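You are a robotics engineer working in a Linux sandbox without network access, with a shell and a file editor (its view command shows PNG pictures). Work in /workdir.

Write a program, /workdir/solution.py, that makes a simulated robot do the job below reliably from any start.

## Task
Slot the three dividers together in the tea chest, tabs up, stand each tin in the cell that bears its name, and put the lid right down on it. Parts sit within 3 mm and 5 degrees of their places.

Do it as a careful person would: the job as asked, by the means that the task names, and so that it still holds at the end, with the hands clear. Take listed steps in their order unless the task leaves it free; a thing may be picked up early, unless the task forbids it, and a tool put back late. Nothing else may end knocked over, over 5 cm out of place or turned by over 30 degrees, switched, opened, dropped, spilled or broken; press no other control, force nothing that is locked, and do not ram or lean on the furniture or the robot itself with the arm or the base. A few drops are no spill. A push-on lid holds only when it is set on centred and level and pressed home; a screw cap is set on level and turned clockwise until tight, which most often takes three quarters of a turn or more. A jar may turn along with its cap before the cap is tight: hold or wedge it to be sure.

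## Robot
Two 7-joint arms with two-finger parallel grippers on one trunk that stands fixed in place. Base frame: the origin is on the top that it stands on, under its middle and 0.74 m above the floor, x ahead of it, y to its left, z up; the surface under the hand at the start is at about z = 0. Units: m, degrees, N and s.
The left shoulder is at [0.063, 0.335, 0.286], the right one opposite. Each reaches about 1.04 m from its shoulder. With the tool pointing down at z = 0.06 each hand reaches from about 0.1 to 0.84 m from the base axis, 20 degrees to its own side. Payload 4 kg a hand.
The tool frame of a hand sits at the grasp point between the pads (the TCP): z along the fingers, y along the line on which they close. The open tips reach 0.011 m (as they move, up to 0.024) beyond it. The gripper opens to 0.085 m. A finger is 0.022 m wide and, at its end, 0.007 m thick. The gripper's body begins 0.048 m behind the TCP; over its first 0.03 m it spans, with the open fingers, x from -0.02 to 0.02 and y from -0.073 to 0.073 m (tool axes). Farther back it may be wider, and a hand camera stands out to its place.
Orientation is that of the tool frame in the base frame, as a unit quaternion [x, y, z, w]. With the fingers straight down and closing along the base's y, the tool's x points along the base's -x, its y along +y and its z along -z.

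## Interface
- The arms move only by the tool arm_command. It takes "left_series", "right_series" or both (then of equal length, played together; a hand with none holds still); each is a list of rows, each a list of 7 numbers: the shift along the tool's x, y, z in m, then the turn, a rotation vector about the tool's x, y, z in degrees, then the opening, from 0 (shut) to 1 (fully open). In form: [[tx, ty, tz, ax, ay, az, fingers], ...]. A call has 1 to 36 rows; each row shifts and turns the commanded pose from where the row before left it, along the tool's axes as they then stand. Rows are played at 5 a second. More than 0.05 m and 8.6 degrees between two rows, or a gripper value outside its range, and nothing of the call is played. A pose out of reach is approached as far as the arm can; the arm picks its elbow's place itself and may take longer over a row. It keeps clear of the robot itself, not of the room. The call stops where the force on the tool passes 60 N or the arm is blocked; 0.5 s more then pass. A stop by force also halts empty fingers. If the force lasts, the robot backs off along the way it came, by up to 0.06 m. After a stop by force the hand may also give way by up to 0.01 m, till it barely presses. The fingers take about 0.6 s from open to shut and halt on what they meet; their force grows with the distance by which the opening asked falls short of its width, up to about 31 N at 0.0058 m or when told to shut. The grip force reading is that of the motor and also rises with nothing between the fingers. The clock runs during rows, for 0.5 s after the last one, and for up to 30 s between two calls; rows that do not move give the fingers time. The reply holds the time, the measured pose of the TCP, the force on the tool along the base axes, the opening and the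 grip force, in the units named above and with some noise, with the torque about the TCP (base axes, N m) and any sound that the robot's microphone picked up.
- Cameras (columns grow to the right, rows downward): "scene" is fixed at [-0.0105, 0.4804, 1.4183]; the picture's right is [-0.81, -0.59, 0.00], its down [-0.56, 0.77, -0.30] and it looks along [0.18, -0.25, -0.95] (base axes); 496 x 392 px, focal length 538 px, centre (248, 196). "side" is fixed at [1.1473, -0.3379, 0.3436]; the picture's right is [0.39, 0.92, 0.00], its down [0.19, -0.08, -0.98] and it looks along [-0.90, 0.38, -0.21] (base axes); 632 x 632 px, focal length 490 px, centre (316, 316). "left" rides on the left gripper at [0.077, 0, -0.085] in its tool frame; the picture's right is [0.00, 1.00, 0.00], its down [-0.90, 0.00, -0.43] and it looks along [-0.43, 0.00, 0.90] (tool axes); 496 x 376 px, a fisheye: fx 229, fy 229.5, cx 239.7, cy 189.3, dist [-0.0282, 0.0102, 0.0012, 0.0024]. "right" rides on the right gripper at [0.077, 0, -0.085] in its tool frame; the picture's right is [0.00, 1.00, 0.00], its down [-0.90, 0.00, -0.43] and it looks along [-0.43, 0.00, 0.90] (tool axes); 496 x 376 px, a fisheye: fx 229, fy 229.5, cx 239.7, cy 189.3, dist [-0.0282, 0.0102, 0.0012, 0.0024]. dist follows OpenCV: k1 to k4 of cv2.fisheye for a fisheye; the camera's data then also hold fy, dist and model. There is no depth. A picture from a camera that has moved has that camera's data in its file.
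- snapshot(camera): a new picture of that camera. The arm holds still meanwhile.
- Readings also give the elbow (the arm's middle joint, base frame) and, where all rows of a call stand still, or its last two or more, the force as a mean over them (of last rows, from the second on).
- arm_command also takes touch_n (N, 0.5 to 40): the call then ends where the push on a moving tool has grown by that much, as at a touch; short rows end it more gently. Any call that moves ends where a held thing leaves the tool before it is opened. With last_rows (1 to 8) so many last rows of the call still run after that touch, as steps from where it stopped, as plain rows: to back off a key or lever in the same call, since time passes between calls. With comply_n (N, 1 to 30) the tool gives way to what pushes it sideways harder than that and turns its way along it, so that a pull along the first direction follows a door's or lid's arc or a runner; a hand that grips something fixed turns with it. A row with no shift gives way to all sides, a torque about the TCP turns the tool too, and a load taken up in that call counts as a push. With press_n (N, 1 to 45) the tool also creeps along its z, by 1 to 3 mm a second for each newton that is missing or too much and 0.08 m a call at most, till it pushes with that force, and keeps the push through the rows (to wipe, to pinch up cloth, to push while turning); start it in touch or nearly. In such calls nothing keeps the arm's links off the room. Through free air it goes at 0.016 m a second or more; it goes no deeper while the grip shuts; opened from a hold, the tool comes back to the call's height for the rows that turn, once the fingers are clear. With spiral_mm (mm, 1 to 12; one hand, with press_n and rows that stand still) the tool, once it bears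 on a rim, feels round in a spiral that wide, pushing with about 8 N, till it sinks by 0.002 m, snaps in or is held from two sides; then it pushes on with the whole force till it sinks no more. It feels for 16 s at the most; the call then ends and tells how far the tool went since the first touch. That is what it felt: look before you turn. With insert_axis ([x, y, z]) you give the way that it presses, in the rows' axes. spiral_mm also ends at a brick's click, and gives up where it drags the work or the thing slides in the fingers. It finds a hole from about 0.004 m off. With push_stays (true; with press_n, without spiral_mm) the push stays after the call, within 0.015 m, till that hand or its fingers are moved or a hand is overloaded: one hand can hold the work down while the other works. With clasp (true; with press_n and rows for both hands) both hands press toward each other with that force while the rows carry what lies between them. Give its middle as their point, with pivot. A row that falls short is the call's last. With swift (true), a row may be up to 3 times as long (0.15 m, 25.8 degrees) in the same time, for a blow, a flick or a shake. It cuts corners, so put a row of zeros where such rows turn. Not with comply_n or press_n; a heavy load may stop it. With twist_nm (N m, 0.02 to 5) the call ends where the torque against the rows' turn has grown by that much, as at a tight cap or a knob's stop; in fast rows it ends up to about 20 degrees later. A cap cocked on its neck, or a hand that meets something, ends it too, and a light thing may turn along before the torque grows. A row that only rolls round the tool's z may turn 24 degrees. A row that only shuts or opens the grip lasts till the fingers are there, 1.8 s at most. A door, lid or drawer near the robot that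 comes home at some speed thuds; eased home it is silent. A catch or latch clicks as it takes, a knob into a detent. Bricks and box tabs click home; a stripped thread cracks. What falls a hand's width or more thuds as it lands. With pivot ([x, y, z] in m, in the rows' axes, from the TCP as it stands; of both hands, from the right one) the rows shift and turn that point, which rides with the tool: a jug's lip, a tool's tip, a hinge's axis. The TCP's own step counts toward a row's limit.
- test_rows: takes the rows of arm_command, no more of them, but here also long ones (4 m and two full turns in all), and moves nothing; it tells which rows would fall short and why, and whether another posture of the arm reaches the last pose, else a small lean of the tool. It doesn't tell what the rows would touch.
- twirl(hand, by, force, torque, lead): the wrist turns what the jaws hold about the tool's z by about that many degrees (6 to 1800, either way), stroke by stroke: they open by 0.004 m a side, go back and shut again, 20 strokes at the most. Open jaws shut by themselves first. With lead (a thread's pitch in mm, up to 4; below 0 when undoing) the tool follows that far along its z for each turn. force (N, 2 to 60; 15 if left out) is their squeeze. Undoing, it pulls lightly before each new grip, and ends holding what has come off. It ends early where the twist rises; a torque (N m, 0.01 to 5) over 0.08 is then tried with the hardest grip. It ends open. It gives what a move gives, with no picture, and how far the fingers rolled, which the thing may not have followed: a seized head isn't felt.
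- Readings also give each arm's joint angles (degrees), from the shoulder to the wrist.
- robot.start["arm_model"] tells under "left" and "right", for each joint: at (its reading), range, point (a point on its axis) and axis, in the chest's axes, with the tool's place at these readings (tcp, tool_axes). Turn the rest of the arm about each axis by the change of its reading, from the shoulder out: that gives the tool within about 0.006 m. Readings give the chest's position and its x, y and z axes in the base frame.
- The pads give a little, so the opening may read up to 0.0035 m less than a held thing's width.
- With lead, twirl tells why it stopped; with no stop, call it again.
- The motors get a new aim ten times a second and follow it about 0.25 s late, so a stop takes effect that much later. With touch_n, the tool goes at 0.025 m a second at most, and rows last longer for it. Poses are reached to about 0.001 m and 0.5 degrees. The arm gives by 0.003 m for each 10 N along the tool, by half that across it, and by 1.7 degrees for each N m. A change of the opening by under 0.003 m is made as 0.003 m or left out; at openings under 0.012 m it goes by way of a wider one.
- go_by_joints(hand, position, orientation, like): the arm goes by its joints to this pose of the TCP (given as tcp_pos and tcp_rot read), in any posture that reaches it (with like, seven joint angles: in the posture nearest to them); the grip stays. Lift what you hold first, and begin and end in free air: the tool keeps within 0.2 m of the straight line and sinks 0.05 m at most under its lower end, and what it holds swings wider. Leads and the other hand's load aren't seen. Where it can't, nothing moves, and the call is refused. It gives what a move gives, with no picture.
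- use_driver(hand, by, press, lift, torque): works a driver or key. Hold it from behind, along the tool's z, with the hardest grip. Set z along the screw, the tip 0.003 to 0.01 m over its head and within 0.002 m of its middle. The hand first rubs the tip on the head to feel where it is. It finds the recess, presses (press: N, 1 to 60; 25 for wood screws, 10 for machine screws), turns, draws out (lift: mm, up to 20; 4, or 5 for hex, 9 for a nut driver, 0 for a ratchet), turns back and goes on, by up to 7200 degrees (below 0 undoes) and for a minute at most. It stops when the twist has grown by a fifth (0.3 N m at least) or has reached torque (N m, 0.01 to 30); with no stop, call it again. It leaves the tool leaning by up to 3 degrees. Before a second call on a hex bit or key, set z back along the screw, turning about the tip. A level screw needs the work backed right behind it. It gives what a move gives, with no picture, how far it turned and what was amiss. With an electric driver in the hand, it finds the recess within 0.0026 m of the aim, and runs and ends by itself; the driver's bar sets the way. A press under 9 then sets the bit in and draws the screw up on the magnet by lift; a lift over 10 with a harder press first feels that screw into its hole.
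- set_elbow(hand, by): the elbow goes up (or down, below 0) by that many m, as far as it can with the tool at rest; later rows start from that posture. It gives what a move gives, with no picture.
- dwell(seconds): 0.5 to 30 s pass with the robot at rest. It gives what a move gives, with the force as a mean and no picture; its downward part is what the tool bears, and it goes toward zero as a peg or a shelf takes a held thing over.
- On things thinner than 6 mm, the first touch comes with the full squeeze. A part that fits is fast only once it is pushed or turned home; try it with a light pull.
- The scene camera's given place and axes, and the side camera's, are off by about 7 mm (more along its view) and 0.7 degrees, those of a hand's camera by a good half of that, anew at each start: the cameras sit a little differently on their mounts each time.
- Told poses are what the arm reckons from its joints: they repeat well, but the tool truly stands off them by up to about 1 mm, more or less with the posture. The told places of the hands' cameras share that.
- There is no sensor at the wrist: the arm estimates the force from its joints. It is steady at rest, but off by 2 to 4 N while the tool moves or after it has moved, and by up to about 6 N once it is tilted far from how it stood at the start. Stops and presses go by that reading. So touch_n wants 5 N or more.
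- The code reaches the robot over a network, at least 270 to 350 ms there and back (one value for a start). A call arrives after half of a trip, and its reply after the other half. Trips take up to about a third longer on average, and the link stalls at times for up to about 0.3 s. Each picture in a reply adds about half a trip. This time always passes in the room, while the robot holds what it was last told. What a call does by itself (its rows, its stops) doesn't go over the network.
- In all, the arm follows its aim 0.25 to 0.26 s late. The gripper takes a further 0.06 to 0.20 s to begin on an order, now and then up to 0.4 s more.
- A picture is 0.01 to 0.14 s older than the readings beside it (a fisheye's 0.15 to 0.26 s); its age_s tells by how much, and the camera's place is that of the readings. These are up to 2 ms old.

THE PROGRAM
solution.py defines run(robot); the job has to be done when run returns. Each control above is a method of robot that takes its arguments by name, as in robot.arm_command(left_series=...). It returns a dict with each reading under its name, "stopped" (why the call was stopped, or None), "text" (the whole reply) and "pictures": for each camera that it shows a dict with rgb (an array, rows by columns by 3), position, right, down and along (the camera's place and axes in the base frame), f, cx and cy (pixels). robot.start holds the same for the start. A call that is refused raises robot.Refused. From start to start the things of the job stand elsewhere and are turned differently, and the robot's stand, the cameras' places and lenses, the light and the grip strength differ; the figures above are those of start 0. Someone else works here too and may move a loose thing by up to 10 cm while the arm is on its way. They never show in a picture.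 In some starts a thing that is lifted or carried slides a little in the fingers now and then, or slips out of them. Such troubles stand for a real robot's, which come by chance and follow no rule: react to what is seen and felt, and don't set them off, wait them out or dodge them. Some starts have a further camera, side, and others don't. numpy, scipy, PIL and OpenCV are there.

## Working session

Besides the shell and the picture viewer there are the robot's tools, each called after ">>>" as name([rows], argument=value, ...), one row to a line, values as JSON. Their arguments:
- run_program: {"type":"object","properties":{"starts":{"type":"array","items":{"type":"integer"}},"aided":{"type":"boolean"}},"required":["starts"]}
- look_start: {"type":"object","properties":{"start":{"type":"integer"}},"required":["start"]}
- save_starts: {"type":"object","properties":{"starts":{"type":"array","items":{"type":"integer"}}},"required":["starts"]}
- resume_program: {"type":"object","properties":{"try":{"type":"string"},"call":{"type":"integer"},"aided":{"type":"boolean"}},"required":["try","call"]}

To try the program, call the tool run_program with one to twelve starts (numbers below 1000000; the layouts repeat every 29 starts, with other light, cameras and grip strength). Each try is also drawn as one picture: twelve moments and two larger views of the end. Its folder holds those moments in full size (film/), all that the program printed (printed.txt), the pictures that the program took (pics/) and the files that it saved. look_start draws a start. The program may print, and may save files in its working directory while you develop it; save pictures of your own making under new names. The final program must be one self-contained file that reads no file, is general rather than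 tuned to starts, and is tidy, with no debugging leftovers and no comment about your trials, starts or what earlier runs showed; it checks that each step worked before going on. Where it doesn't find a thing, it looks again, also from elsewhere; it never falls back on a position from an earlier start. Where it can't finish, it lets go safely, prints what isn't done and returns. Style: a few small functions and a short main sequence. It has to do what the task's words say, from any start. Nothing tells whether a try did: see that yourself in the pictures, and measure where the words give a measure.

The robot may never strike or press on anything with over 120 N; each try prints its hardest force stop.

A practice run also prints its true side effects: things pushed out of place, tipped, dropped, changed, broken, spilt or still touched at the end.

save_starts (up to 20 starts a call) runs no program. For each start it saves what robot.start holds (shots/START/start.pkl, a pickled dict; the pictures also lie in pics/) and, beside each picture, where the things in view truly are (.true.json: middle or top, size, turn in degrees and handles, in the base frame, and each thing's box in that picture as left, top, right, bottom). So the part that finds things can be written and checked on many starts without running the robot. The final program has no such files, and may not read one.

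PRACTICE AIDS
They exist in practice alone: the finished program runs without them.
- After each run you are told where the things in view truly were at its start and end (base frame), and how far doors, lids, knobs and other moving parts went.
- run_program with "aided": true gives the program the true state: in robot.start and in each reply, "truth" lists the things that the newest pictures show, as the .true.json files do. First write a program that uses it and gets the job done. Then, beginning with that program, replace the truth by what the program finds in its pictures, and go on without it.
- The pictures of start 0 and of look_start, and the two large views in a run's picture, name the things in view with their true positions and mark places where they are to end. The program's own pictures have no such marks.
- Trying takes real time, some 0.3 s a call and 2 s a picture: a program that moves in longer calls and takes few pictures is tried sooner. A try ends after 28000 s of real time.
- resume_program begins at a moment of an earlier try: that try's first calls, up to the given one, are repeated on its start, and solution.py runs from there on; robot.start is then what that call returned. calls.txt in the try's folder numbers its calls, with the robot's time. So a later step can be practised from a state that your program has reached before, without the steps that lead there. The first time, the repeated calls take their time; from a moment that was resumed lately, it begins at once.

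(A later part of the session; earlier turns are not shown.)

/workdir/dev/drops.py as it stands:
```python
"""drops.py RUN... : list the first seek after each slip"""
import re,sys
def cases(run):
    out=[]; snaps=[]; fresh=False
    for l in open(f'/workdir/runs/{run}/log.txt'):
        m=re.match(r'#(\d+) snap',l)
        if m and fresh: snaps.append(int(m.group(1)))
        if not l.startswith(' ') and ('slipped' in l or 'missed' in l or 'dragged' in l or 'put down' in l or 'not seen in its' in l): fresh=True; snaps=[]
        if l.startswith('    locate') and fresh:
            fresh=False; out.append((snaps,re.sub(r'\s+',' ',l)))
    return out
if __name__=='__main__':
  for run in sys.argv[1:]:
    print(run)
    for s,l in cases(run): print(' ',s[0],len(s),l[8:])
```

```bash
cd /workdir; cat src/d_arms.py
```

```text
# ---------------------------------------------------------------- the arms

UPPER_ARM, FOREARM, WRIST = 420.8, 314.3, 309.5    # the wrist lies that far behind the TCP
CLEAR = 100                                        # above everything that stands on the table
HOVER = 55                                         # how far from a grip the hand stops to look
# Balls (x, y, z, radius) that cover the hand and its camera, and rods (end, end, radius) that cover the trunk.
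BALLS = np.array([(0, 0, -5, 30), (0, 42, -55, 28), (0, -42, -55, 28), (80, 0, -93, 30), (0, 0, -95, 44),
                  *((0, 0, z, 48) for z in (-150, -205, -260, -310))], float)
TRUNK = [((0, 0, 0), (0, 0, 10), 60), ((-110, 0, 105), (45, 0, 105), 36), ((0, 0, 130), (-100, 0, 580), 30)]


def gap_to_rods(points, radii, rods):
    """For each set of balls, its least distance from the rods."""
    starts, ends, thick = (np.array(column, float) for column in zip(*rods))
    offsets, spans = points[..., None, :] - starts, ends - starts
    along = np.clip(dot(offsets, spans) / (dot(spans, spans) + 1e-9), 0, 1)
    return ((norm(offsets - along[..., None] * spans, axis=-1) - thick).min(-1) - radii).min(-1)


def eased(rows):
    """Shares of a way that needs so many rows at full pace, with a gentle start and end."""
    count = int(rows) + 3
    pace = np.minimum(np.minimum(np.arange(count) + 0.5, np.arange(count)[::-1] + 0.5) / 2, 1)
    return np.cumsum(pace) / pace.sum()


def line(start, goal, pace=30):
    change = step(start, goal)
    return [start @ pose(share * change[:3], share * change[3:])
            for share in eased(max(norm(change[:3]) / pace, norm(change[3:]) / min(pace / 2, 7)))]


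class Hand:
    def __init__(self, robot, side):
        self.robot, self.side, self.reading = robot, side, robot.start
        foot = np.multiply(robot.start["arm_model"][side]["point"][0], (1, 1, 0))
        self.shoulder = 1000 * (foot + robot.start["chest position"])
        self.sign = np.sign(self.shoulder[1])
        self.rest = pointing_down(400, 500 * self.sign, 270, 25 * self.sign)
        self.rest_angles = self.posture(self.rest[None])[2][0]
        self.pose, self.opening, self.mount = self.told(), 85, np.eye(4)
        self.other = self.load = self.grip = self.load_picture = self.calibrated = None

    def read(self, name):
        return np.array(self.reading[f"{self.side}_{name}"])

    @property
    def width(self):
        return 1000 * self.read("width")

    @property
    def parked(self):
        return near(self.pose, self.rest, 8, 3)

    def told(self):
        return pose(1000 * self.read("tcp_pos"), Rotation.from_quat(self.read("tcp_rot")).as_rotvec(degrees=True))

    def posture(self, tools):
        """Elbow, wrist and joint angles for each tool pose, with the elbow on top."""
        def corner(a, b, opposite):
            return np.arccos(np.clip((a * a + b * b - opposite ** 2) / (2 * a * b), -1, 1))

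        wrist = tools[:, :3, 3] - WRIST * tools[:, :3, 2]
        (x, y, z), far = (wrist - self.shoulder).T, norm(wrist - self.shoulder, axis=1)
        heading, tilt = np.arctan2(y, x), np.arccos(z / far) - corner(UPPER_ARM, far, FOREARM)
        bend = np.pi - corner(UPPER_ARM, FOREARM, far)
        elbow = self.shoulder + Rotation.from_euler("ZY", np.c_[heading, tilt]).apply([0, 0, UPPER_ARM])
        forearm = Rotation.from_euler("ZY", np.c_[heading, tilt + bend])
        twist, nod, roll = (forearm.inv() * Rotation.from_matrix(tools[:, :3, :3])).as_euler("ZYZ").T
        angles = np.c_[-self.sign * heading, tilt, 0 * tilt, bend, self.sign * twist, nod, self.sign * (roll - np.pi)]
        return elbow, wrist, wrap(np.degrees(angles))

    def rods(self):
        """Rods that cover this arm as it stands, with its load; the first is its pillar."""
        elbow, balls = 1000 * self.read("elbow"), carry(self.pose, BALLS[:, :3])
        rods = [(self.shoulder * (1, 1, 0), self.shoulder, 48), (self.shoulder, elbow, 55), (elbow, balls[-1], 50),
                *zip(balls, balls, BALLS[:, 3])]
        if self.load:
            ends = np.array([(side * (self.load.high.max() - 20), 0, 25) for side in (1, -1)])
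            rods.append((*carry(self.load.pose, ends), 25))
        return rods

    def room(self, tools, load=None):
        """How much room each tool pose leaves the joints, the arm and a load (points): 0 is none, 1 is plenty."""
        elbow, wrist, angles = self.posture(tools)
        far, balls = norm(wrist - self.shoulder, axis=1), carry(tools, BALLS[:, :3])
        links = np.stack([self.shoulder + share * (elbow - self.shoulder) for share in (0.5, 0.75, 1)]
                         + [elbow + share * (wrist - elbow) for share in (0.33, 0.66)], 1)
        beside = TRUNK + self.other.rods()
        around = beside + self.rods()[:1]
        rooms = [(far - 243) / 25, (734 - far) / 40, (115 - abs(angles[:, 4])) / 30, (angles[:, 5] - 8) / 10,
                 (115 - angles[:, 5]) / 10, (172 - abs(angles[:, 6])) / 40, (wrist[:, 0] + 100) / 50,
                 (gap_to_rods(balls, BALLS[:, 3], around) - 5) / 35, (gap_to_rods(links, 50, beside) - 10) / 60,
                 (gap_to_rods(balls, BALLS[:, 3], self.other.rods()[1:]) - 30) / 50,
                 ((balls[:, 3:, 2] - BALLS[3:, 3]).min(1) - 50) / (CLEAR - 50)]
        if load is not None:
            rooms.append(gap_to_rods(carry(tools, load), 0, around) / 20)
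        return np.min(rooms, axis=0).clip(max=1)

    def polar(self, tool):
        """A tool pose as the wrist's range and heading, the TCP's height, and the hand's yaw from there and tilt."""
        x, y, _ = tool[:3, 3] - WRIST * tool[:3, 2] - self.shoulder
        heading, yaw = np.degrees(np.arctan2([y, tool[0, 1]], [x, -tool[1, 1]]))
        return np.r_[np.hypot(x, y), heading, tool[2, 3], wrap(yaw - heading), step(pointing_down(0, 0, 0, yaw), tool)[3:]]

    def arc(self, start, goal, bulge, shares):
        """Tool poses on a swing about the shoulder, on which the wrist never winds up."""
        tools, first, last = [], self.polar(start), self.polar(goal)
        for share in shares:
            far, heading, height, yaw, *tilt = first + share * (last - first)
            tool = pointing_down(0, 0, height, heading + yaw) @ pose(turn=tilt)
            outward = upright(yaw=heading)[:2, 0] * (far + bulge * np.sin(np.pi * share))
            tool[:2, 3] = self.shoulder[:2] + outward + WRIST * tool[:2, 2]
            tools.append(tool)
        return np.array(tools)

    def way(self, start, goal, load=None):
        """The room on the best way over everything from start to goal, and its (start, goal, bulge)."""
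        points = np.array([(0, 0, TIP + 6)]) if load is None else load
        ends = [raised(end, max(0, CLEAR - carry(end, points)[:, 2].min())) for end in (start, goal)]
        best = -np.inf, None
        for bulge in (0, 60, -60, 130, 200):
            rooms = self.room(self.arc(*ends, bulge, np.linspace(0, 1, 17)), load)
            room = rooms[1:-1].min()
            if room > best[0]:
                best = room, (*ends, bulge)
            if room >= rooms[[0, -1]].min():
                break
        return best

    def follow(self, tools, **options):
        """Play rows through the poses. Returns whether the last one was reached."""
        for first in range(0, len(tools), 36):
            batch, before = [self.pose, *tools[first:first + 36]], self.told()
            rows = [[*map(float, step(a, b) / (1000, 1000, 1000, 1, 1, 1)), self.opening / 85]
                    for a, b in zip(batch, batch[1:])]
            self.reading = self.other.reading = self.robot.arm_command(**{self.side + "_series": rows}, **options)
            reached = self.pose @ inv(before) @ self.told()
            arrived = not self.reading["stopped"] and near(reached, batch[-1], 6, 2.5)
            self.pose = batch[-1] if arrived else reached
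            self.check()
            self.other.check()
            if not arrived:
                return False
        return True

    def check(self):
        """Notice when the hand has been pushed away, or has lost its load."""
        if not near(self.pose, self.told(), 6, 3):
            self.pose = self.told()
        if self.load and self.width < self.grip.width / 2:
            part, self.load = self.load, None
            raise part.lose("slipped out of the fingers")

    def move(self, goal, pace=30, **options):
        return self.follow(line(self.pose, goal, pace) + [goal], **options)

    def lift(self, by):
        return self.move(raised(self.pose, by), pace=12)

    def set_opening(self, opening):
        self.opening = opening
        self.follow([self.pose] * 2)

    def grasp(self, place, grip):
        """Close in along the fingers and grip a part that lies at the place; where that fails, draw back."""
        tool, opening = place @ grip.tool, self.opening
        if self.move(drawn_back(tool, 35)) and not self.move(tool, pace=4, touch_n=8):
            self.move(drawn_back(self.pose, finger_reach(grip.width) - finger_reach(opening)))
        if (inv(tool) @ self.pose)[2, 3] > -10:
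            self.set_opening(0)
            if abs(self.width - grip.width) < 4:
                return True
            self.set_opening(opening)
        self.move(drawn_back(self.pose, HOVER), pace=12)
        return False

    def hold(self, part, grip):
        self.load, self.grip = part, grip
        part.put(part.pose, self)

    def let_go(self):
        self.load = None
        self.set_opening(min(85, self.grip.width + 9))

    def load_points(self):
        return None if self.load is None else carry(self.load.local, self.load.edges(25)[0])

    def travel(self, goal):
        """Go up, over everything and down to the goal."""
        room, (start, end, bulge) = self.way(self.pose, goal, self.load_points())
        trial = self.arc(start, end, bulge, np.linspace(0, 1, 21))
        steps = np.array([step(a, b) for a, b in zip(trial, trial[1:])])
        rows = 20 * max(norm(steps[:, :3], axis=1).max() / 40, norm(steps[:, 3:], axis=1).max() / 7.5)
        tools = [] if near(self.pose, start, 0.1, 1) else line(self.pose, start, 15)
        tools += list(self.arc(start, end, bulge, eased(rows)))
        tools += [] if near(end, goal, 0.1, 1) else line(end, goal, 15)
        if room < -0.2 or not self.follow(tools + [goal]):
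            raise Blocked(f"the {self.side} hand did not get through")

    def reset(self):
        """Go by the joints to the resting pose, in the posture from which all ways are planned."""
        self.reading = self.robot.go_by_joints(
            hand=self.side, position=(self.rest[:3, 3] / 1000).tolist(), like=self.rest_angles.tolist(),
            orientation=Rotation.from_matrix(self.rest[:3, :3]).as_quat().tolist())
        self.pose = self.told()
        self.check()

    def room_to_park(self):
        return -np.inf if self.parked else self.way(self.pose, self.rest, self.load_points())[0]

    def park(self):
        if not self.parked:
            if self.other.room_to_park() > self.room_to_park() + 0.2:
                self.other.park()
            try:
                self.travel(self.rest)
            except Blocked:
                self.lift(max(0, 200 - self.pose[2, 3]))
        if not self.parked or abs(self.read("joint angles") - self.rest_angles).max() > 40:
            self.reset()
        if not self.load and self.opening < 85:
            self.set_opening(85)

    def look(self):
        picture = Picture(self.robot.snapshot(camera=self.side)["pictures"][self.side], self)
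        self.pose = picture.tool
        return picture


def best_option(options, hopes, merit):
    """The option of the greatest merit; hopes are upper bounds of the merits, which have to be above 0."""
    best, most = None, 0
    for i in np.argsort(-np.asarray(hopes), kind="stable"):
        if hopes[i] <= most + 0.01:
            break
        value = min(hopes[i], merit(*options[i]))
        if value > most:
            best, most = options[i], value
    if best is None:
        raise Blocked("there is no room for the hands")
    return best


def hand_gap(tool, opening, things):
    """Least distance of a hand from the things; none where it would be in the table."""
    points = carry(tool, gripper(min(85, opening), tool).edges(6)[0])
    return gaps_to(things, points, 30).min() * (points[:, 2].min() > -1)


def choose_grip(hands, part, grips, goals, others):
    """The hand and the grip with the most room for taking the part to one of the goals; upright hands are preferred."""
    options, hopes, tools = [], [], np.array([grip.tool for grip in grips]).reshape(-1, 4, 4)
    ease = 1 - np.degrees(np.arccos(-(part.pose @ tools)[:, 2, 2].clip(-1, 1))) / 100
    misses = sum(norm((part.pose @ tools)[:, :3, 3] - spot, axis=1) < 12 for spot in part.missed_at)
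    worth = ease * (ease > 0.35) * [grip.worth for grip in grips] * 0.2 ** misses * (misses < 2)
    for hand, goal in product(hands, goals if grips else []):
        rooms = [hand.room(raised(place @ tools, up)) for place in (part.pose, goal) for up in (0, CLEAR)]
        options += [(hand, grip, goal, share) for grip, share in zip(grips, worth)]
        hopes += list(np.min(rooms, axis=0) * worth)

    def merit(hand, grip, goal, share):
        start, end, load = part.pose @ grip.tool, goal @ grip.tool, carry(inv(grip.tool), part.edges(25)[0])
        gap = min(hand_gap(start, grip.width + 16, others + [part]), hand_gap(start, grip.width, others),
                  hand_gap(end, grip.width + 8, others),
                  hand_gap(drawn_back(start, HOVER), grip.width + 16, others + [part]))
        if gap < 0.5:
            return 0
        return share * min((gap - 0.5) / 4, hand.way(hand.pose, drawn_back(start, HOVER))[0], hand.way(start, end, load)[0])

    return best_option(options, hopes, merit)[:2]


def choose_meeting(giver, goals, others):
    """Where a hand holds its part out, and the grip by which the other hand takes it from there to one of the goals."""
    part, taker, load = giver.load, giver.other, giver.load_points()
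    places = np.array([upright(x, y, z, bearing) @ pose(turn=(0, lean, 0)) @ pointing_down(0, 0, 0, turn)
                       for x, y, z, bearing, lean, turn in product((480, 400), (40 * giver.sign, -40 * giver.sign), [230], 90 * giver.sign + np.arange(-40, 41, 20),
                                                                   (15, 30, 45, 60, 70), range(0, 360, 20))])
    rooms, options, hopes = giver.room(places, load), [], []
    places, rooms = places[rooms > 0.2], rooms[rooms > 0.2]
    for grip in part.grips:
        tools = places @ part.local @ grip.tool
        apart = giver.sign * (drawn_back(places, WRIST) - drawn_back(tools, WRIST))[:, 1, 3]
        hope = np.min([rooms, taker.room(tools), (apart - 250) / 120, (0.1 - tools[:, 2, 2]) / 0.7], axis=0)
        options.append((places[hope.argmax()], grip))
        hopes.append(min(hope.max(), taker.room(np.array(goals) @ grip.tool).max()))

    def merit(place, grip):
        tool, stand_off = part.pose @ grip.tool, drawn_back(place @ part.local @ grip.tool, 2 * HOVER)
        return min((hand_gap(tool, grip.width + 24, [gripper(giver.width + 9, giver.pose)]) - 2) / 12,
                   max(hand_gap(goal @ grip.tool, grip.width + 8, others) - 0.5 for goal in goals) / 4,
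                   giver.way(giver.pose, place, load)[0], taker.way(taker.pose, stand_off)[0])

    return best_option(options, hopes, merit)


def choose_drag(hands, part, others):
    """The hand, its pose on a low spot of the part, and the shift that leaves the part the most room."""
    points, middle = carry(part.pose, part.inside[0]), part.inside[0].mean(0)
    shifts = [upright(yaw=bearing)[:3, 0] * length for bearing, length in product(range(0, 360, 30), (15, 30, 50))]
    overlap = np.mean(gaps_to(others, points, 1) == 0)
    worths = [gaps_to(others, (points + shift) * (1, 1, 0) + (0, 0, 15), 50).mean() / 50
              * all(np.mean(gaps_to(others, points + share * shift, 1) == 0) < overlap + 0.02 for share in (0.3, 0.6, 1))
              for shift in shifts]
    options = []
    for hand, spot, yaw in product(hands, carry(part.pose, middle + 0.6 * (part.inside[0][:15] - middle)), range(0, 360, 45)):
        top = heights([part], spot[None])[0]
        tools = np.array([pointing_down(*(spot + shift)[:2], top + TIP, yaw) for shift in (0, *shifts)])
        rooms = hand.room(tools) * (top > 0) / (1 + top / 40 + norm(spot - points.mean(0)) / 200)
        options += [(hand, tools[0], *option) for option in zip(shifts, np.minimum(rooms[0], rooms[1:]) * worths)]
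    return best_option(options, [option[3] for option in options], lambda hand, tool, shift, worth: worth * min(
        hand_gap(pose(share * shift) @ tool, 0, others) / 6 for share in (0, 0.5, 1)))[:3]


def eye_at(target, bearing, slope, distance):
    return carry(upright(*target, bearing) @ pose(turn=(0, -slope, 0)), np.array([distance, 0, 0]))


def choose_view(hand, target, views, distance):
    """A tool pose from which the hand sees the target; views maps (bearing, slope) to their worth."""
    options = []
    for ((bearing, slope), worth), turn, lean in product(views.items(), range(0, 360, 20), (0, 15, 30)):
        tool = upright(yaw=bearing) @ pose(turn=(0, lean, 0)) @ pointing_down(0, 0, 0, turn)
        tool[:3, 3] = eye_at(target, bearing, slope, distance) - carry(tool, CAMERA_IN_TOOL[:3, 3])
        sight = unit(carry(inv(tool @ CAMERA_IN_TOOL), target))
        if -0.42 < sight[1] < -0.05 and sight[2] > 0.8 and tool[2, 3] > CLEAR + TIP:
            options.append((tool, worth * sight[2]))
    tools, worths = map(np.array, zip(*options))
    return best_option(options, hand.room(tools) * worths, lambda tool, worth: worth * hand.way(hand.pose, tool)[0])[0]
```

```bash
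cd /workdir; cat src/e_bench.py src/f_job.py
```

```text
# ---------------------------------------------------------------- knowing where things are

SEEN = 0.5                                               # the share of a thing's edges that has to match
SHOWN = 0.3                                              # how much better a part has to explain the pixels it covers
VIEWS = (250, 560, 80), (170, 160, 0), (460, 140, 0)     # x, y and yaw from which the left hand sees its half


class Bench:
    """The robot's hands, and the things as last seen."""

    def __init__(self, robot):
        self.robot, self.hands = robot, (Hand(robot, "left"), Hand(robot, "right"))
        self.hands[0].other, self.hands[1].other = self.hands[::-1]
        self.chest = Thing("chest", chest_boxes(), symmetric=False)
        self.stand = Thing("stand", stand_boxes(), symmetric=False)
        self.parts, self.surveys = make_parts(), 0
        for divider, slot in zip(self.parts, (0, -45, 45)):
            divider.holder, divider.local = self.stand, upright(0, slot, 6)

    def others(self, *things):
        return [thing for thing in (self.chest, self.stand, *self.parts) if thing not in things and thing.pose is not None]

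    def split(self, thing):
        """The thing with all that it holds, and the other things."""
        group = [thing] + [part for part in self.parts if part.holder is thing]
        return group, self.others(*group)

    def park(self):
        for hand in sorted(self.hands, key=lambda hand: hand.load is not None):
            hand.park()

    def survey(self):
        """Pictures of the whole table, each time from somewhat different places."""
        shift, turn = ((0, 0), (45, -25), (-20, 20))[self.surveys % 3]
        self.surveys, pictures = self.surveys + 1, []
        self.park()
        for hand in self.hands:
            for x, y, yaw in VIEWS:
                hand.travel(pointing_down(x + shift, y * hand.sign, 270, (yaw + turn) * hand.sign))
                pictures.append(hand.look())
            hand.park()
        return pictures

    def look_at(self, spot, bearings=(0,), leeway=180, slope=78):
        """Close pictures of a spot from about these sides, by the nearest free hand."""
        hand = min(self.hands, key=lambda hand: (hand.load is not None, norm(spot - hand.shoulder)))
        hand.other.park()
        pictures = []
        for bearing in bearings:
            views = {(bearing + off, slope + steeper): 1 - abs(off) / 200 - steeper / 40
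                     for off, steeper in product(np.linspace(-leeway, leeway, 7), (0, 12))}
            with suppress(Blocked):
                hand.travel(choose_view(hand, np.r_[spot[:2], 30], views, 240))
                pictures.append(hand.look())
        if not pictures:
            raise Blocked("there is no way to look at a thing")
        return pictures

    def measure(self, thing, picture, span=15, turns=range(-6, 7, 3)):
        """Fit a thing that stands on the table to a picture. Returns the share of its edges that match."""
        thing.put(levelled(thing.pose))
        search(picture, *self.split(thing), span, turns)
        return fit([picture], *self.split(thing), (3, 3, 0.5, 0.15, 0.15, 3))

    def find(self, thing, pictures):
        """Search the whole table for a thing: its colours propose places and its edges decide."""
        squarish = thing.high.max() < 70
        turns, guesses = range(-90, 91, 10) if squarish else range(-20, 21, 5), []
        places = likely_places(top_view(pictures), *self.split(thing))
        for (place, score), flip in product(places, (0, 180)[:3 - len(thing.flips)]):
            if score > places[0][1] / 2:
                thing.put(place @ upright(yaw=flip))
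                share = self.measure(thing, clearest(pictures, thing), 25, turns)
                guesses.append(((share + 0.1) * score, share, thing.pose))
        for _, share, place in sorted(guesses, key=lambda guess: -guess[0])[:3]:
            thing.put(place)
            with suppress(Blocked):
                if share > SEEN or self.measure(thing, self.look_at(place[:3, 3])[0], 25, turns) > SEEN:
                    return
        thing.put(None)

    def refresh(self, pictures, spot):
        """Measure the things around a spot again, where they show well."""
        for thing in self.others():
            if thing.holder is None and norm(thing.pose[:2, 3] - spot[:2]) < 170:
                place = thing.pose
                if self.measure(thing, clearest(pictures, thing)) < SEEN:
                    thing.put(place)

    def places_for(self, part):
        """Where a part may be: near its last place, or else wherever its colour shows."""
        if part.lost_at is not None:
            yield part.lost_at
        for place, _ in likely_places(top_view(self.survey()), *self.split(part), count=2):
            yield place

    def seek(self, part):
        """Find a part that may lie in any way, from several sides."""
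        for place in self.places_for(part):
            for first, enough in (0, 0.9 * SEEN), (45, 0.6 * SEEN):
                pictures = self.look_at(place[:3, 3], range(first, 360, 90), 30, 58)
                self.refresh(pictures, place[:3, 3])
                gain, share = locate(pictures, part, self.others(part), place)
                if gain > SHOWN and share > enough and norm(part.pose[:2, 3] - place[:2, 3]) < 110:
                    part.lost_at = part.pose
                    return
                place = part.pose
                part.put(None)
                if gain < SHOWN:
                    break
        raise Trouble(f"the {part.name} was not found")

    def take_stock(self):
        """Find everything anew that stands on the table."""
        pictures = self.survey()
        loose = [part for part in (self.parts[-1], *self.parts[:-1]) if part.holder is None]
        for thing in self.chest, self.stand, *loose:
            thing.put(None)
        self.find(self.chest, pictures)
        if self.chest.pose is None:
            raise Trouble("the chest was not found")
        for hand in self.hands:
            if not hand.calibrated:
                self.calibrate(hand)
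        for thing in sorted([self.stand, *(part for part in loose if part.lost_at is None)], key=lambda thing: -thing.high.max()):
            self.find(thing, pictures)

    def calibrate(self, hand):
        """Find how the hand's camera really sits, from several views of the chest."""
        x, y = self.chest.pose[:2, 3]
        heading, pictures = np.degrees(np.arctan2(y - hand.shoulder[1], x - hand.shoulder[0])), []
        hand.other.park()
        for turn, ahead, height in (-80, 0, 130), (0, -30, 160), (80, 50, 130), (80, -30, 130):
            hand.travel(pointing_down(x + ahead, y, height, heading + turn * hand.sign))
            pictures.append(hand.look())
        hand.mount = np.eye(4)
        self.measure(self.chest, pictures[1], 25)
        self.chest.put(levelled(self.chest.pose))
        share = fit(pictures, *self.split(self.chest), (10, 10, 0, 0, 0, 3), calibrate=True, reaches=(14, 9, 5, 3, 2))
        hand.calibrated = share > 0.75
        if not hand.calibrated:
            hand.mount = np.eye(4)
            raise Trouble(f"the {hand.side} camera's views of the chest disagree")

    def measure_load(self, hand, pictures):
        """Fit the held part, which may have slid between the pads, to the pictures; the last one shows it best."""
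        part, fits = hand.load, []
        first, pads = part.pose, hand.pose @ pose((0, 0, TIP - 8), (90, 0, 0))
        for span, turns in (0, [0]), (5, range(-6, 7, 2)), (15, range(-24, 25, 3)):
            part.put(first, hand)
            search(pictures[-1], [part], self.others(part), span, turns, pads)
            share = fit(pictures, [part], self.others(part), (3, 3, 0.5, 0.5, 1, 3), pads)
            fits.append((share - span / 150, part.pose))
        share, place = max(fits, key=lambda entry: entry[0])
        part.put(place, hand)
        return share


# ---------------------------------------------------------------- the job

def goals_of(bench, part):
    return [bench.chest.pose @ part.home @ upright(yaw=flip) for flip in part.flips]


def misfit(part, goal):
    """How far the part's underside is from where the goal has it: sideways, and the least and most in height."""
    corners = np.array(list(product(*zip(part.low.min(0)[:2], part.high.max(0)[:2]), [0])))
    off = carry(inv(goal) @ part.pose, corners) - corners
    return abs(off[:, :2]).max(), off[:, 2].min(), off[:, 2].max()


def is_seated(bench, part):
    return any(sideways < 4.5 and highest < 2.5 for sideways, _, highest in (misfit(part, goal) for goal in goals_of(bench, part)))


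def can_go_in(part):
    return any(part.holder.grip is grip for grip in part.grips)


def confirm(bench, part, picture):
    """Measure a part that stands on the table or in the stand once more, from close by."""
    base, planned = part.holder or part, part.pose
    if bench.measure(base, picture, 20, range(-12, 13, 3)) < SEEN or not near(planned, part.pose, 25, 15):
        raise part.lose("is not where it was") if base is part else Trouble(f"the {base.name} is not where it was")
    if base is not part:
        fit([picture], [part], bench.others(part), (3, 0.5, 0, 0, 0, 0.5))


def drag(bench, part):
    """Press the shut fingers on a part that has no room for a grip, and drag it clear."""
    hand, tool, shift = choose_drag(bench.hands, part, bench.others(part))
    hand.opening = 0
    hand.travel(raised(tool, 25))
    if not hand.move(raised(tool, -12), pace=2, touch_n=6):
        hand.move(pose(shift) @ hand.pose, pace=3, press_n=7)
    hand.lift(HOVER)


def pick_up(bench, part):
    """Grip the part, so that it can go in if that is possible, and lift it."""
    if part.pose is None:
        bench.seek(part)
    bench.park()
    for grips, goals in (part.grips, goals_of(bench, part)), (part.rough_grips, [raised(part.pose, CLEAR)]):
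        with suppress(Blocked):
            hand, grip = choose_grip(bench.hands, part, grips, goals, bench.others(part))
            break
    else:
        drag(bench, part)
        raise part.lose("had to be dragged clear")
    hand.opening = min(85, grip.width + 16)
    hand.travel(drawn_back(part.pose @ grip.tool, HOVER))
    if part.lost_at is None:
        confirm(bench, part, hand.look())
    if not hand.grasp(part.pose, grip):
        part.missed_at.append((part.pose @ grip.tool)[:3, 3])
        raise part.lose("was missed by the fingers")
    hand.load_picture = hand.look()
    fit([hand.load_picture], [part], bench.others(part), (0.5, 0.5, 0, 0, 0, 1.5), levelled(part.pose))
    hand.hold(part, grip)
    if not hand.lift(45):
        raise Trouble(f"the {part.name} did not come up")


def hand_over(bench, giver):
    """Pass a part that is held the wrong way to the other hand, which takes it so that it can go in."""
    part, taker = giver.load, giver.other
    bench.park()
    place, grip = choose_meeting(giver, goals_of(bench, part), bench.others(part))
    giver.travel(place)
    taker.opening = grip.width + 24
    taker.travel(drawn_back(part.pose @ grip.tool, 2 * HOVER))
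    pictures = giver.look(), taker.look()
    bench.measure_load(giver, pictures)
    seen = copy(part)
    seen.put(part.pose)
    fit(pictures[1:], [seen], bench.others(part), (2, 2, 2, 1, 1, 1))
    if not taker.grasp(seen.pose, grip):
        taker.move(drawn_back(taker.pose, HOVER))
        raise Trouble(f"the {taker.side} hand missed the {part.name}")
    part.put(seen.pose)
    taker.hold(part, grip)
    giver.let_go()
    giver.move(drawn_back(giver.pose, 2 * HOVER), pace=12)
    giver.park()


def watch(bench, hand):
    """Bring the other hand's camera to where it sees the held part from the side, before bare table if it can."""
    points = carry(hand.load.pose, hand.load.edges(8)[0])
    target, views = points.mean(0) - (0, 0, 30), {}
    across = np.degrees(np.arctan2(hand.pose[1, 1], hand.pose[0, 1]))
    for side, off, slope in product((0, 180), range(-48, 49, 16), (35, 45)):
        eye = eye_at(target, across + side + off, slope, 270)
        bare = np.isinf(first_hit(bench.others(hand.load), eye, unit(points - eye))[0]).mean()
        views[across + side + off, slope] = np.cos(np.radians(off)) * (0.3 + 0.7 * bare)
    hand.other.travel(choose_view(hand.other, target, views, 270))


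def look_before(bench, hand, doubt):
    """Measure the chest under the held part; the other hand helps with the lid, and where the part may have slid."""
    part, chest, own = hand.load, bench.chest, hand.look()
    if part.kind != "lid" and bench.measure(chest, own) < SEEN:
        raise Trouble("the chest is not where it was")
    if part.kind != "lid" and not doubt and sameness(hand.load_picture, own, part) > 0.6:
        return
    if hand.other.parked:
        watch(bench, hand)
    side, place = hand.other.look(), chest.pose
    if bench.measure(chest, side) < SEEN:
        raise Trouble("the chest is not where it was")
    if part.kind == "lid":
        bench.measure_load(hand, [own])
        share = fit([side], [part], bench.others(part), (2, 2, 1, 0.3, 0.3, 1))
    else:
        side.told = place @ inv(chest.pose) @ side.told
        chest.put(place)
        share = bench.measure_load(hand, [own, side])
    if share < 0.4:
        raise Trouble(f"the {part.name} is not seen in the hand")
    hand.load_picture = own


def set_in(bench, hand):
    """Line the held part up over its home and lower it till it is felt to stand; where it is caught, try again."""
    part, doubt = hand.load, hand.load.lost_at is not None
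    goal = max(goals_of(bench, part), key=lambda goal: min(
        hand.room((goal @ inv(part.local))[None])[0], hand_gap(goal @ inv(part.local), hand.width + 8, bench.others(part)) / 4))
    home = inv(bench.chest.pose) @ goal
    above = raised(part.entry[0], 15)

    def tool(place):
        return bench.chest.pose @ home @ place @ inv(part.local)

    hand.other.park()
    hand.travel(tool(above))
    for _ in range(7):
        look_before(bench, hand, doubt)
        if not near(hand.pose, tool(above), 7, 3):
            hand.move(tool(above), pace=5, touch_n=8)
            continue
        way = [hand.pose, *map(tool, part.entry), tool(upright(z=3))]
        rows = [row for start, end in zip(way, way[1:]) for row in line(start, end, 3.5)]
        if not hand.follow(rows + line(way[-1], tool(upright(z=-8)), 1), touch_n=6) and is_seated(bench, part):
            return
        doubt = True
        hand.lift(above[2, 3] - misfit(part, bench.chest.pose @ home)[1])
    raise Trouble(f"the {part.name} does not go in")


def leave(bench, hand):
    """Let go of the seated part, and see that it stays in its place."""
    part, chest = hand.load, bench.chest
    seated = inv(chest.pose) @ part.pose
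    if part.kind == "lid":
        hand.follow([hand.pose] * 10, press_n=14)
    hand.let_go()
    part.put(chest.pose @ raised(levelled(seated), part.home[2, 3]), chest)
    hand.lift(HOVER)
    picture = hand.look()
    if part.kind == "lid":
        fit([picture], [part], bench.others(part), (1, 1, 0.5, 0.3, 0.3, 1))
    else:
        bench.measure(chest, picture)
    if Evidence(picture, bench.others(part)).of(part).sum() < 0 or not is_seated(bench, part):
        raise part.lose("is not seen in its place")


def put_down(bench, hand):
    """Set the held part down on a free spot of the table, on whichever side is lowest, and let go."""
    part = hand.load
    bench.park()
    flat = laying_down(part.pose) @ hand.pose
    if hand.grip.width < 10 and (flat @ part.local)[2, 2] < 0.5:
        flat = flat @ pose(turn=(20, 0, 0))    # on an end or its tabs, a divider is to fall over
    load, options = np.vstack([hand.load_points(), gripper(hand.width, None).edges(25)[0]]), []
    for x, y, yaw in product(range(200, 481, 40), range(-120, 321, 40), range(0, 360, 45)):
        tool = upright(yaw=yaw) @ flat
        tool[:3, 3] = x, y * hand.sign, 1 - (load @ tool[2, :3]).min()
        options.append((tool,))
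    tool, = best_option(options, hand.room(np.array(options)[:, 0]), lambda tool: min(
        hand_gap(tool, hand.width + 9, bench.others(part)) / 30, gaps_to(bench.others(part), carry(tool, load), 70).min() / 70))
    hand.travel(raised(tool, 30))
    hand.move(raised(tool, -10), pace=3, touch_n=6)
    hand.let_go()
    part.lose("was put down")
    hand.lift(HOVER)


def install(bench, part):
    """Get the part in. After a trouble the table is surveyed anew; after two, the part is taken afresh."""
    troubles, stale = 0, bench.chest.pose is None
    for _ in range(16):
        try:
            if part.holder in bench.hands and (troubles >= 2 or not can_go_in(part)):
                troubles = 0
                put_down(bench, part.holder)
            if stale:
                bench.take_stock()
                stale = False
            if part.holder not in bench.hands:
                pick_up(bench, part)
            if not can_go_in(part):
                hand_over(bench, part.holder)
            set_in(bench, part.holder)
            leave(bench, part.holder)
            return True
        except Lost as trouble:
            print(trouble)
        except (Trouble, bench.robot.Refused) as trouble:
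            print(trouble)
            troubles, stale = troubles + 1, True
    return False


def run(robot):
    bench = Bench(robot)
    for hand in bench.hands:
        hand.reset()
    left = list(bench.parts)
    while left and install(bench, left[0]):
        left.pop(0)
    with suppress(Trouble, robot.Refused):
        if left and left[0].holder in bench.hands:
            put_down(bench, left[0].holder)
        bench.park()
    if left:
        print("not done:", ", ".join(part.name for part in left))
```

```bash
cd /workdir; cat src/z_debug.py dev/drop.py dev/ev.sh dev/lg.sh dev/t_find.py dev/lib.py; ls runs
```

```text
# ================================================================ DEBUG (practice builds only)
import pickle, time, traceback
np.set_printoptions(precision=2, suppress=True, linewidth=200)
_stdout = print
def print(*a, loud=False, **k):
    with open('log.txt', 'a') as f: _stdout(*a, file=f)
    if loud or (len(a) and (isinstance(a[0], Exception) or str(a[0]).startswith('not done'))): _stdout('#%d t%.0f' % (DBG['n'], DBG['t']), *a)
DBG = dict(n=0, bench=None, log=[], truth={}, t=0)
def _v(T): return None if T is None else step(np.eye(4), T)
def _state():
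    b = DBG['bench']
    hold = lambda h: None if h is None else getattr(h, 'name', None) or h.side
    return dict(things={t.name: (hold(t.holder), None if t.local is None else t.local.copy()) for t in (b.chest, b.stand, *b.parts)},
                hands={h.side: (h.pose.copy(), h.mount.copy(), float(h.width), h.load and h.load.name, dict((k, v) for k, v in h.reading.items() if k not in ('pictures', 'truth', 'arm_model'))) for h in b.hands},
                extra=dict(lost={p.name: p.lost_at for p in b.parts}, grips={h.side: h.grip and (h.grip.tool, h.grip.width) for h in b.hands}))
class _Robot:
    def __init__(s, robot): s.r = robot; s.start = robot.start; s.Refused = robot.Refused
    def __getattr__(s, name):
        def call(**kw):
            DBG['n'] += 1
            r = getattr(s.r, name)(**kw)
            DBG['t'] = r.get('t', DBG['t'])
            for t in r.get('truth') or []: DBG['truth'][t['name']] = t
            if name == 'snapshot':
                p = dict(r['pictures'][kw['camera']]); p['rgb'] = cv2.imencode('.png', np.asarray(p['rgb']))[1]
                with open('log.pkl', 'ab') as f: pickle.dump(dict(n=DBG['n'], cam=kw['camera'], shot=p, truth=r.get('truth'), **_state()), f)
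                print(f"#{DBG['n']} snap {kw['camera']}")
            else:
                k = kw.get('hand') or ('left' if 'left_series' in kw else 'right')
                ex = [l for l in r['text'].split('\n') if not l.startswith(('t:', 'stops so far', 'left_', 'right_', 'chest', k + ' joints allow'))]
                print(f"#{DBG['n']} t{r['t']:.0f} {k[0].upper()} {name[:3]} {len(kw.get(k + '_series', []))}", np.round(1e3 * np.array(r[k + '_tcp_pos']), 1), 'F', r[k + '_contact_force'],
                      'w%.1f' % (1e3 * r[k + '_width']), 'q', np.round(r[k + '_joint angles']).astype(int), {a: b for a, b in kw.items() if a.endswith('_n')} or '', ('!! ' + ' '.join(ex)[:230]) if ex else '')
            return r
        return call
def _wrap(owner, name, after):
    f = owner[name] if isinstance(owner, dict) else getattr(owner, name)
    def g(*a, **k):
        t0 = time.process_time()
        try: r = f(*a, **k)
        except Trouble as e:
            if not getattr(e, 'told', 0): print('   TROUBLE in', name, e); e.told = 1
            raise
        m = after(r, *a, **k)
        if m: print('   ', name, *m, '(%.1fs)' % (time.process_time() - t0))
        return r
    if isinstance(owner, dict): owner[name] = g
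    else: setattr(owner, name, g)
def _tr(thing):
    t = DBG['truth'].get({'chest': 'tea chest', 'stand': 'divider stand', 'lid': 'tea chest lid'}.get(thing.name, thing.name))
    return '' if t is None else 'true %s z%s yaw %s tilt %s' % (np.round(1e3 * np.array(t['centre'][:2])), round(1e3 * t['foot_top_z'][0]), t['yaw'], t['tilt'])
_init = Bench.__init__
def _init2(s, robot): _init(s, robot); DBG['bench'] = s
Bench.__init__ = _init2
_wrap(Bench, 'measure', lambda r, b, t, p, span=15, *a, **k: span != 25 and (t.name, '%.2f' % r, _v(t.pose), _tr(t)))
_wrap(Bench, 'find', lambda r, b, t, *a, **k: (t.name, _v(t.pose), _tr(t)))
_wrap(Bench, 'calibrate', lambda r, b, h: (h.side, _v(h.mount), _v(b.chest.pose), _tr(b.chest)))
_wrap(Bench, 'measure_load', lambda r, b, h, *a, **k: (h.load.name, '%.2f' % r, 'in hand', _v(inv(h.grip.tool) @ inv(h.load.local)), _tr(h.load)))
_wrap(globals(), 'choose_grip', lambda r, hands, part, *a: (part.name, r[0].side, r[1].width, r[0].polar(part.pose @ r[1].tool)))
_wrap(globals(), 'choose_meeting', lambda r, g, *a: (g.polar(r[0]), g.other.polar(r[0] @ g.load.local @ r[1].tool)))
_wrap(globals(), 'choose_drag', lambda r, hands, part, *a: (part.name, r[0].side, r[1][:3, 3], r[2]))
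_caller = lambda: __import__('sys')._getframe(3).f_code.co_name
_wrap(globals(), 'is_seated', lambda r, b, p: (p.name, r, min((step(g, p.pose) for g in goals_of(b, p)), key=norm), _tr(p)))
_wrap(globals(), 'sameness', lambda r, *a: ('%.2f' % r,))
def _loc(r, pics, p, o, spot):
    c = carry(p.pose, (p.low.min(0) + p.high.max(0)) / 2)
    return p.name, np.array(r), 'spot', spot[:3, 3], 'centre', c, 'up', p.pose[:3, 2], 'x', p.pose[:3, 0], _tr(p)
_wrap(globals(), 'locate', _loc)
_wrap(Evidence, 'of', lambda r, e, t: _caller() == 'leave' and (t.name, 'EVIDENCE %.2f' % r.mean(), len(r)))
_wrap(globals(), 'fit', lambda r, p, g, *a, **k: _caller() not in ('measure', 'measure_load', 'weigh') and (g[0].name, '%.2f' % r, _v(g[0].pose), _tr(g[0])))
for _n in 'pick_up', 'set_in', 'leave', 'hand_over', 'put_down', 'drag': _wrap(globals(), _n, lambda r, *a, **k: ('done',))
_run = run
def run(robot):
    try: _run(_Robot(robot))
    except Exception: print(traceback.format_exc()[-900:], loud=True)

# ---- practice: let every part fall once on its way
DROP = dict(armed=False, done=[])
_follow, _set_in = Hand.follow, set_in
def follow(self, tools, **options):
    if DROP['armed'] and self.load and len(tools) > 8:
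        DROP['armed'] = False
        dice = DROP['dice']; k = int(dice.uniform(0.05, 1.1) * min(len(tools), 33)); tools = list(tools[:k + 1])
        tip = self.load.kind == 'tin' and dice.random() < TIPPED
        if tip:
            _follow(self, tools); centre = upright(*self.pose[:3, 3])
            best = max((centre @ upright(yaw=a) @ pose(turn=(0, 50, 0)) @ upright(yaw=-a) @ inv(centre) @ self.pose for a in dice.uniform(0, 360, 3)), key=lambda t: self.room(t[None])[0])
            self.move(best); tools = [self.pose]
        batch = [self.pose, *tools, tools[-1], tools[-1]]
        rows = [[*map(float, step(a, b) / (1000, 1000, 1000, 1, 1, 1)), 0] for a, b in zip(batch, batch[1:])]
        for row in rows[max(0, len(rows) - 5):]: row[6] = (self.grip.width + 14) / 85
        print('DROP', self.load.name, k, tip)
        self.reading = self.robot.arm_command(**{self.side + '_series': rows}); self.pose = self.told()
        _follow(self, [self.pose] * 3)
    return _follow(self, tools, **options)
Hand.follow = follow
def set_in(bench, hand):
    DROP.setdefault('dice', np.random.default_rng(int(abs(bench.chest.pose[0, 3]) * 1000)))
    if DROP['done'].count(hand.load.name) < 1 + (KINDS == 'divider') and hand.load.kind in KINDS:
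        DROP['done'].append(hand.load.name); hand.other.park(); DROP['armed'] = True
    _set_in(bench, hand)
_install = install
def install(bench, part):
    return (part.kind in KINDS or KINDS != 'divider') and _install(bench, part)
#!/bin/sh
# ev.sh RUN FROM TO : events only
sed -n "/^#$2 /,/^#$3 /p" /workdir/runs/$1/log.txt | awk '/^#/{n=$1} /!!|touch_n|press_n/{print; next} /^    [a-z]/{if ($1!="measure" && $1!="find" && $1!="sameness" && $2!="done") print n, $0; next} /^[a-zD]/{print n, $0}' | sed 's/ q \[[^]]*\]//; s/the commanded pose.*//; s/stops so far.* N//; s/the force on the tool changed by as much as was asked/TOUCH/; s/stopped in row/row/; s/([a-z]* hand)//; s/ tab divider//; s/ divider//; s/spot \[[^]]*\]//; s/ F \[[^]]*\]//; s/([0-9.]*s)//; s/\(\.[0-9]\)[0-9]/\1/g; s/  */ /g; s/\[ /[/g; s/ \]/]/g' | cut -c1-${W:-170}
#!/bin/sh
# lg.sh RUN FROM TO [q] : short log
if [ -n "$4" ]; then Q='s/zzz//'; else Q='s/ q \[[^]]*\]//'; fi
sed -n "/^#$2 /,/^#$3 /p" /workdir/runs/$1/log.txt | grep -v snap | sed "$Q"'; s/the commanded pose.*//; s/stops so far.* N//; s/the force on the tool changed by as much as was asked/TOUCH/; s/  */ /g; s/ F \[[^]]*\]//; s/([0-9.]*s)//' | cut -c1-${W:-150}
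exec(open('/workdir/dev/lib.py').read())
class Close(Exception): pass
def la(s,spot): raise Close(spot)
Bench.look_at=la
for run in sorted(glob.glob('/workdir/runs/%s*'%sys.argv[1])):
    L=load(run.split('/')[-1]); T=truths(L); E=[e for e in L.values() if e['cam']!='scene'][:int(sys.argv[2])]; b,by=restore(E[0])
    pics=[picture(e,b) for e in E]
    out=[]; t0=time.time()
    for t in (b.chest,b.parts[-1],b.stand,*b.parts[3:-1]):
        P=true_pose(T[NAME.get(t.name,t.name)]); m=''
        try: b.find(t,pics)
        except Close: m='?'
        d=step(P,t.pose) if t.pose is not None else np.ones(6)*999; out.append('%s%s %.0f %.0f'%(t.name[:5],m,norm(d[:2]),(d[5]+90)%180-90 if t is not b.chest else d[5]))
        if norm(d[:2])>30: t.put(P)
    print(run[-2:],' | '.join(out),'%.0fs'%(time.time()-t0),flush=True)
import sys,pickle,time,glob
sys.path.insert(0,'/workdir/dev')
for f in sorted(glob.glob('/workdir/src/[a-y]_*.py')): exec(compile(open(f).read(),f,'exec'))
from tab import truth
np.set_printoptions(precision=2,suppress=True,linewidth=170)
class Far: width=85; pose=upright(0,0,5000); load=None
class FakeHand:
    def __init__(s,width=85): s.width=width; s.mount=np.eye(4); s.pose=None; s.other=Far
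class FakeRobot:
    def __init__(s,n): s.start=pickle.load(open(f'/workdir/shots/{n}/start.pkl','rb'))
def make():
    T=dict(chest=Thing('tea chest',chest_boxes(),symmetric=False),stand=Thing('divider stand',stand_boxes(),symmetric=False))
    T.update(zip(['twin','long','middle',*CELLS,'lid'],make_parts())); T['lid'].name='tea chest lid'
    for n,y in(('long',-45),('twin',0),('middle',45)): T[n].holder=T['stand']; T[n].local=upright(0,y,6)
    return T
def true_pose(t):
    return upright(t['centre'][0]*1e3,t['centre'][1]*1e3,t['foot_top_z'][0]*1e3,t['yaw']+(90 if 'stand' in t['name'] else 0))
def show(pic,group,others=(),sc=2):
    im=(np.clip(pic.light*.55,0,1)**(1/2.2)*255).astype(np.uint8)[...,::-1]; im=cv2.resize(im,None,fx=sc,fy=sc,interpolation=cv2.INTER_CUBIC)
    D=lambda P,c:[cv2.circle(im,tuple(np.round((p+.5)*sc-.5).astype(int).tolist()),1,c,-1) for p in P if abs(p).max()<1e4]
    if group:
        P,n,c=outline(pic,list(group),list(others))
        if len(P):
            q,ok=find_edges(pic,P,n,c,2); px=pic.project(P); good=ok&(norm(q-px,axis=1)<.8)
            D(px[good],(0,255,0)); D(px[~good],(0,0,255))
    return im
from resume import load
MODEL=pickle.load(open('/workdir/shots/0/start.pkl','rb'))['arm_model']
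class LogRobot:
    def __init__(s,e): s.start=dict(e['hands']['left'][4],arm_model=MODEL)
def restore(e,b=None,things=True):
    b=b or Bench(LogRobot(e)); by={t.name:t for t in (b.chest,b.stand,*b.parts)}; by.update({h.side:h for h in b.hands})
    if things:
        for n,(h,l) in e['things'].items(): by[n].holder=by.get(h); by[n].local=l
    for h in b.hands:
        h.pose,h.mount,w,ld,h.reading=e['hands'][h.side]; h.load=by.get(ld); h.opening=0 if ld else min(85,w); h.grip=Grip(inv(h.load.local),w) if ld else None
    return b,by
def picture(e,b):
    by={h.side:h for h in b.hands}
    for h in b.hands: h.pose,_,w,ld,h.reading=e['hands'][h.side]
    shot=dict(e['shot'],rgb=cv2.imdecode(e['shot']['rgb'],cv2.IMREAD_UNCHANGED))
    p=Picture(shot,by.get(e['cam']))
    if p.hand: p.hand.pose=p.tool
    return p
NAME={'chest':'tea chest','stand':'divider stand','lid':'tea chest lid'}
def truths(L):
    T={}
    for e in L.values():
        for t in e['truth'] or []: T[t['name']]=t
    return T
002_start1
004_start0
005_start13
006_start5
007_start5
008_start5
009_start29
009_start31
009_start32
009_start37
009_start38
009_start40
009_start41
009_start43
009_start45
009_start50
009_start55
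009_start56
010_start0
010_start14
010_start3
010_start5
011_start0
011_start14
011_start3
011_start5
012_start0
012_start1
012_start14
012_start2
013_start0
013_start1
013_start14
013_start4
013_start6
013_start7
014_start14
014_start4
014_start6
014_start7
014_start8
015_start10
015_start11
015_start12
015_start9
```

```bash
cd /workdir; cat dev/t_loc.py; grep -c "locate" runs/01[345]*/log.txt; grep -n "^the chest is not where" runs/*/log.txt | head -20
```

```text
"""t_loc.py [-f filter] RUN... : locate on the first seek after each slip"""
exec(open('/workdir/dev/lib.py').read())
from drops import cases
def seeks(run,flt=''):
    L=load(run); K=sorted(L)
    for s,l in cases(run):
        name=l[8:].split(' [')[0]
        if flt not in name and flt!=str(s[0]): continue
        s=s[:4]; b,by=restore(L[s[0]]); p=by[name]; pics=[picture(L[k],b) for k in s]
        last=L[s[0]]['extra']['lost'][name]; p.put(None)
        if last.shape==(3,):
            prev=max(k for k in K if k<s[0]); _,by0=restore(L[prev]); R=by0[name].pose
            R=np.eye(4) if R is None else R
            if last[2]>20 and norm(last[:2]-b.chest.pose[:2,3])<100: R=b.chest.pose@p.home
            last=np.r_[np.c_[R[:3,:3],last],[[0,0,0,1]]]
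        T=truths({j:L[j] for j in s}).get(NAME.get(name,name))
        yield s[0],b,p,pics,last,T
if __name__=='__main__':
  a=sys.argv[1:]; flt=''
  if a[0]=='-f': flt=a[1]; a=a[2:]
  out={}
  for run in a:
    for n,b,p,pics,last,T in seeks(run,flt):
        t0=time.time(); g,s=locate(pics,p,b.others(p),last); P=p.pose
        lo=carry(P,p.edges(5)[0]); c=carry(P,(p.low.min(0)+p.high.max(0))/2)
        tr='' if T is None else 'off %s foot %.1f/%.0f tilt %.0f/%s'%((c-1e3*np.array(T['centre']))[:2].round(),lo[:,2].min(),1e3*T['foot_top_z'][0],np.degrees(np.arccos(P[2,2].clip(-1,1))),T['tilt'])
        print(run[4:],n,p.name[:6],'gain %.2f share %.2f'%(g,s),tr,'%.0fs'%(time.time()-t0),flush=True)
        pickle.dump(P,open(f'/tmp/loc_{run}_{n}.pkl','wb'))
runs/013_start0/log.txt:7
runs/013_start1/log.txt:10
runs/013_start14/log.txt:9
runs/013_start4/log.txt:9
runs/013_start6/log.txt:16
runs/013_start7/log.txt:20
runs/014_start14/log.txt:6
runs/014_start4/log.txt:7
runs/014_start6/log.txt:13
runs/014_start7/log.txt:2
runs/014_start8/log.txt:9
runs/015_start10/log.txt:31
runs/015_start11/log.txt:9
runs/015_start12/log.txt:10
runs/015_start9/log.txt:8
runs/012_start2/log.txt:699:the chest is not where it was
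runs/012_start2/log.txt:747:the chest is not where it was
runs/012_start2/log.txt:805:the chest is not where it was
```

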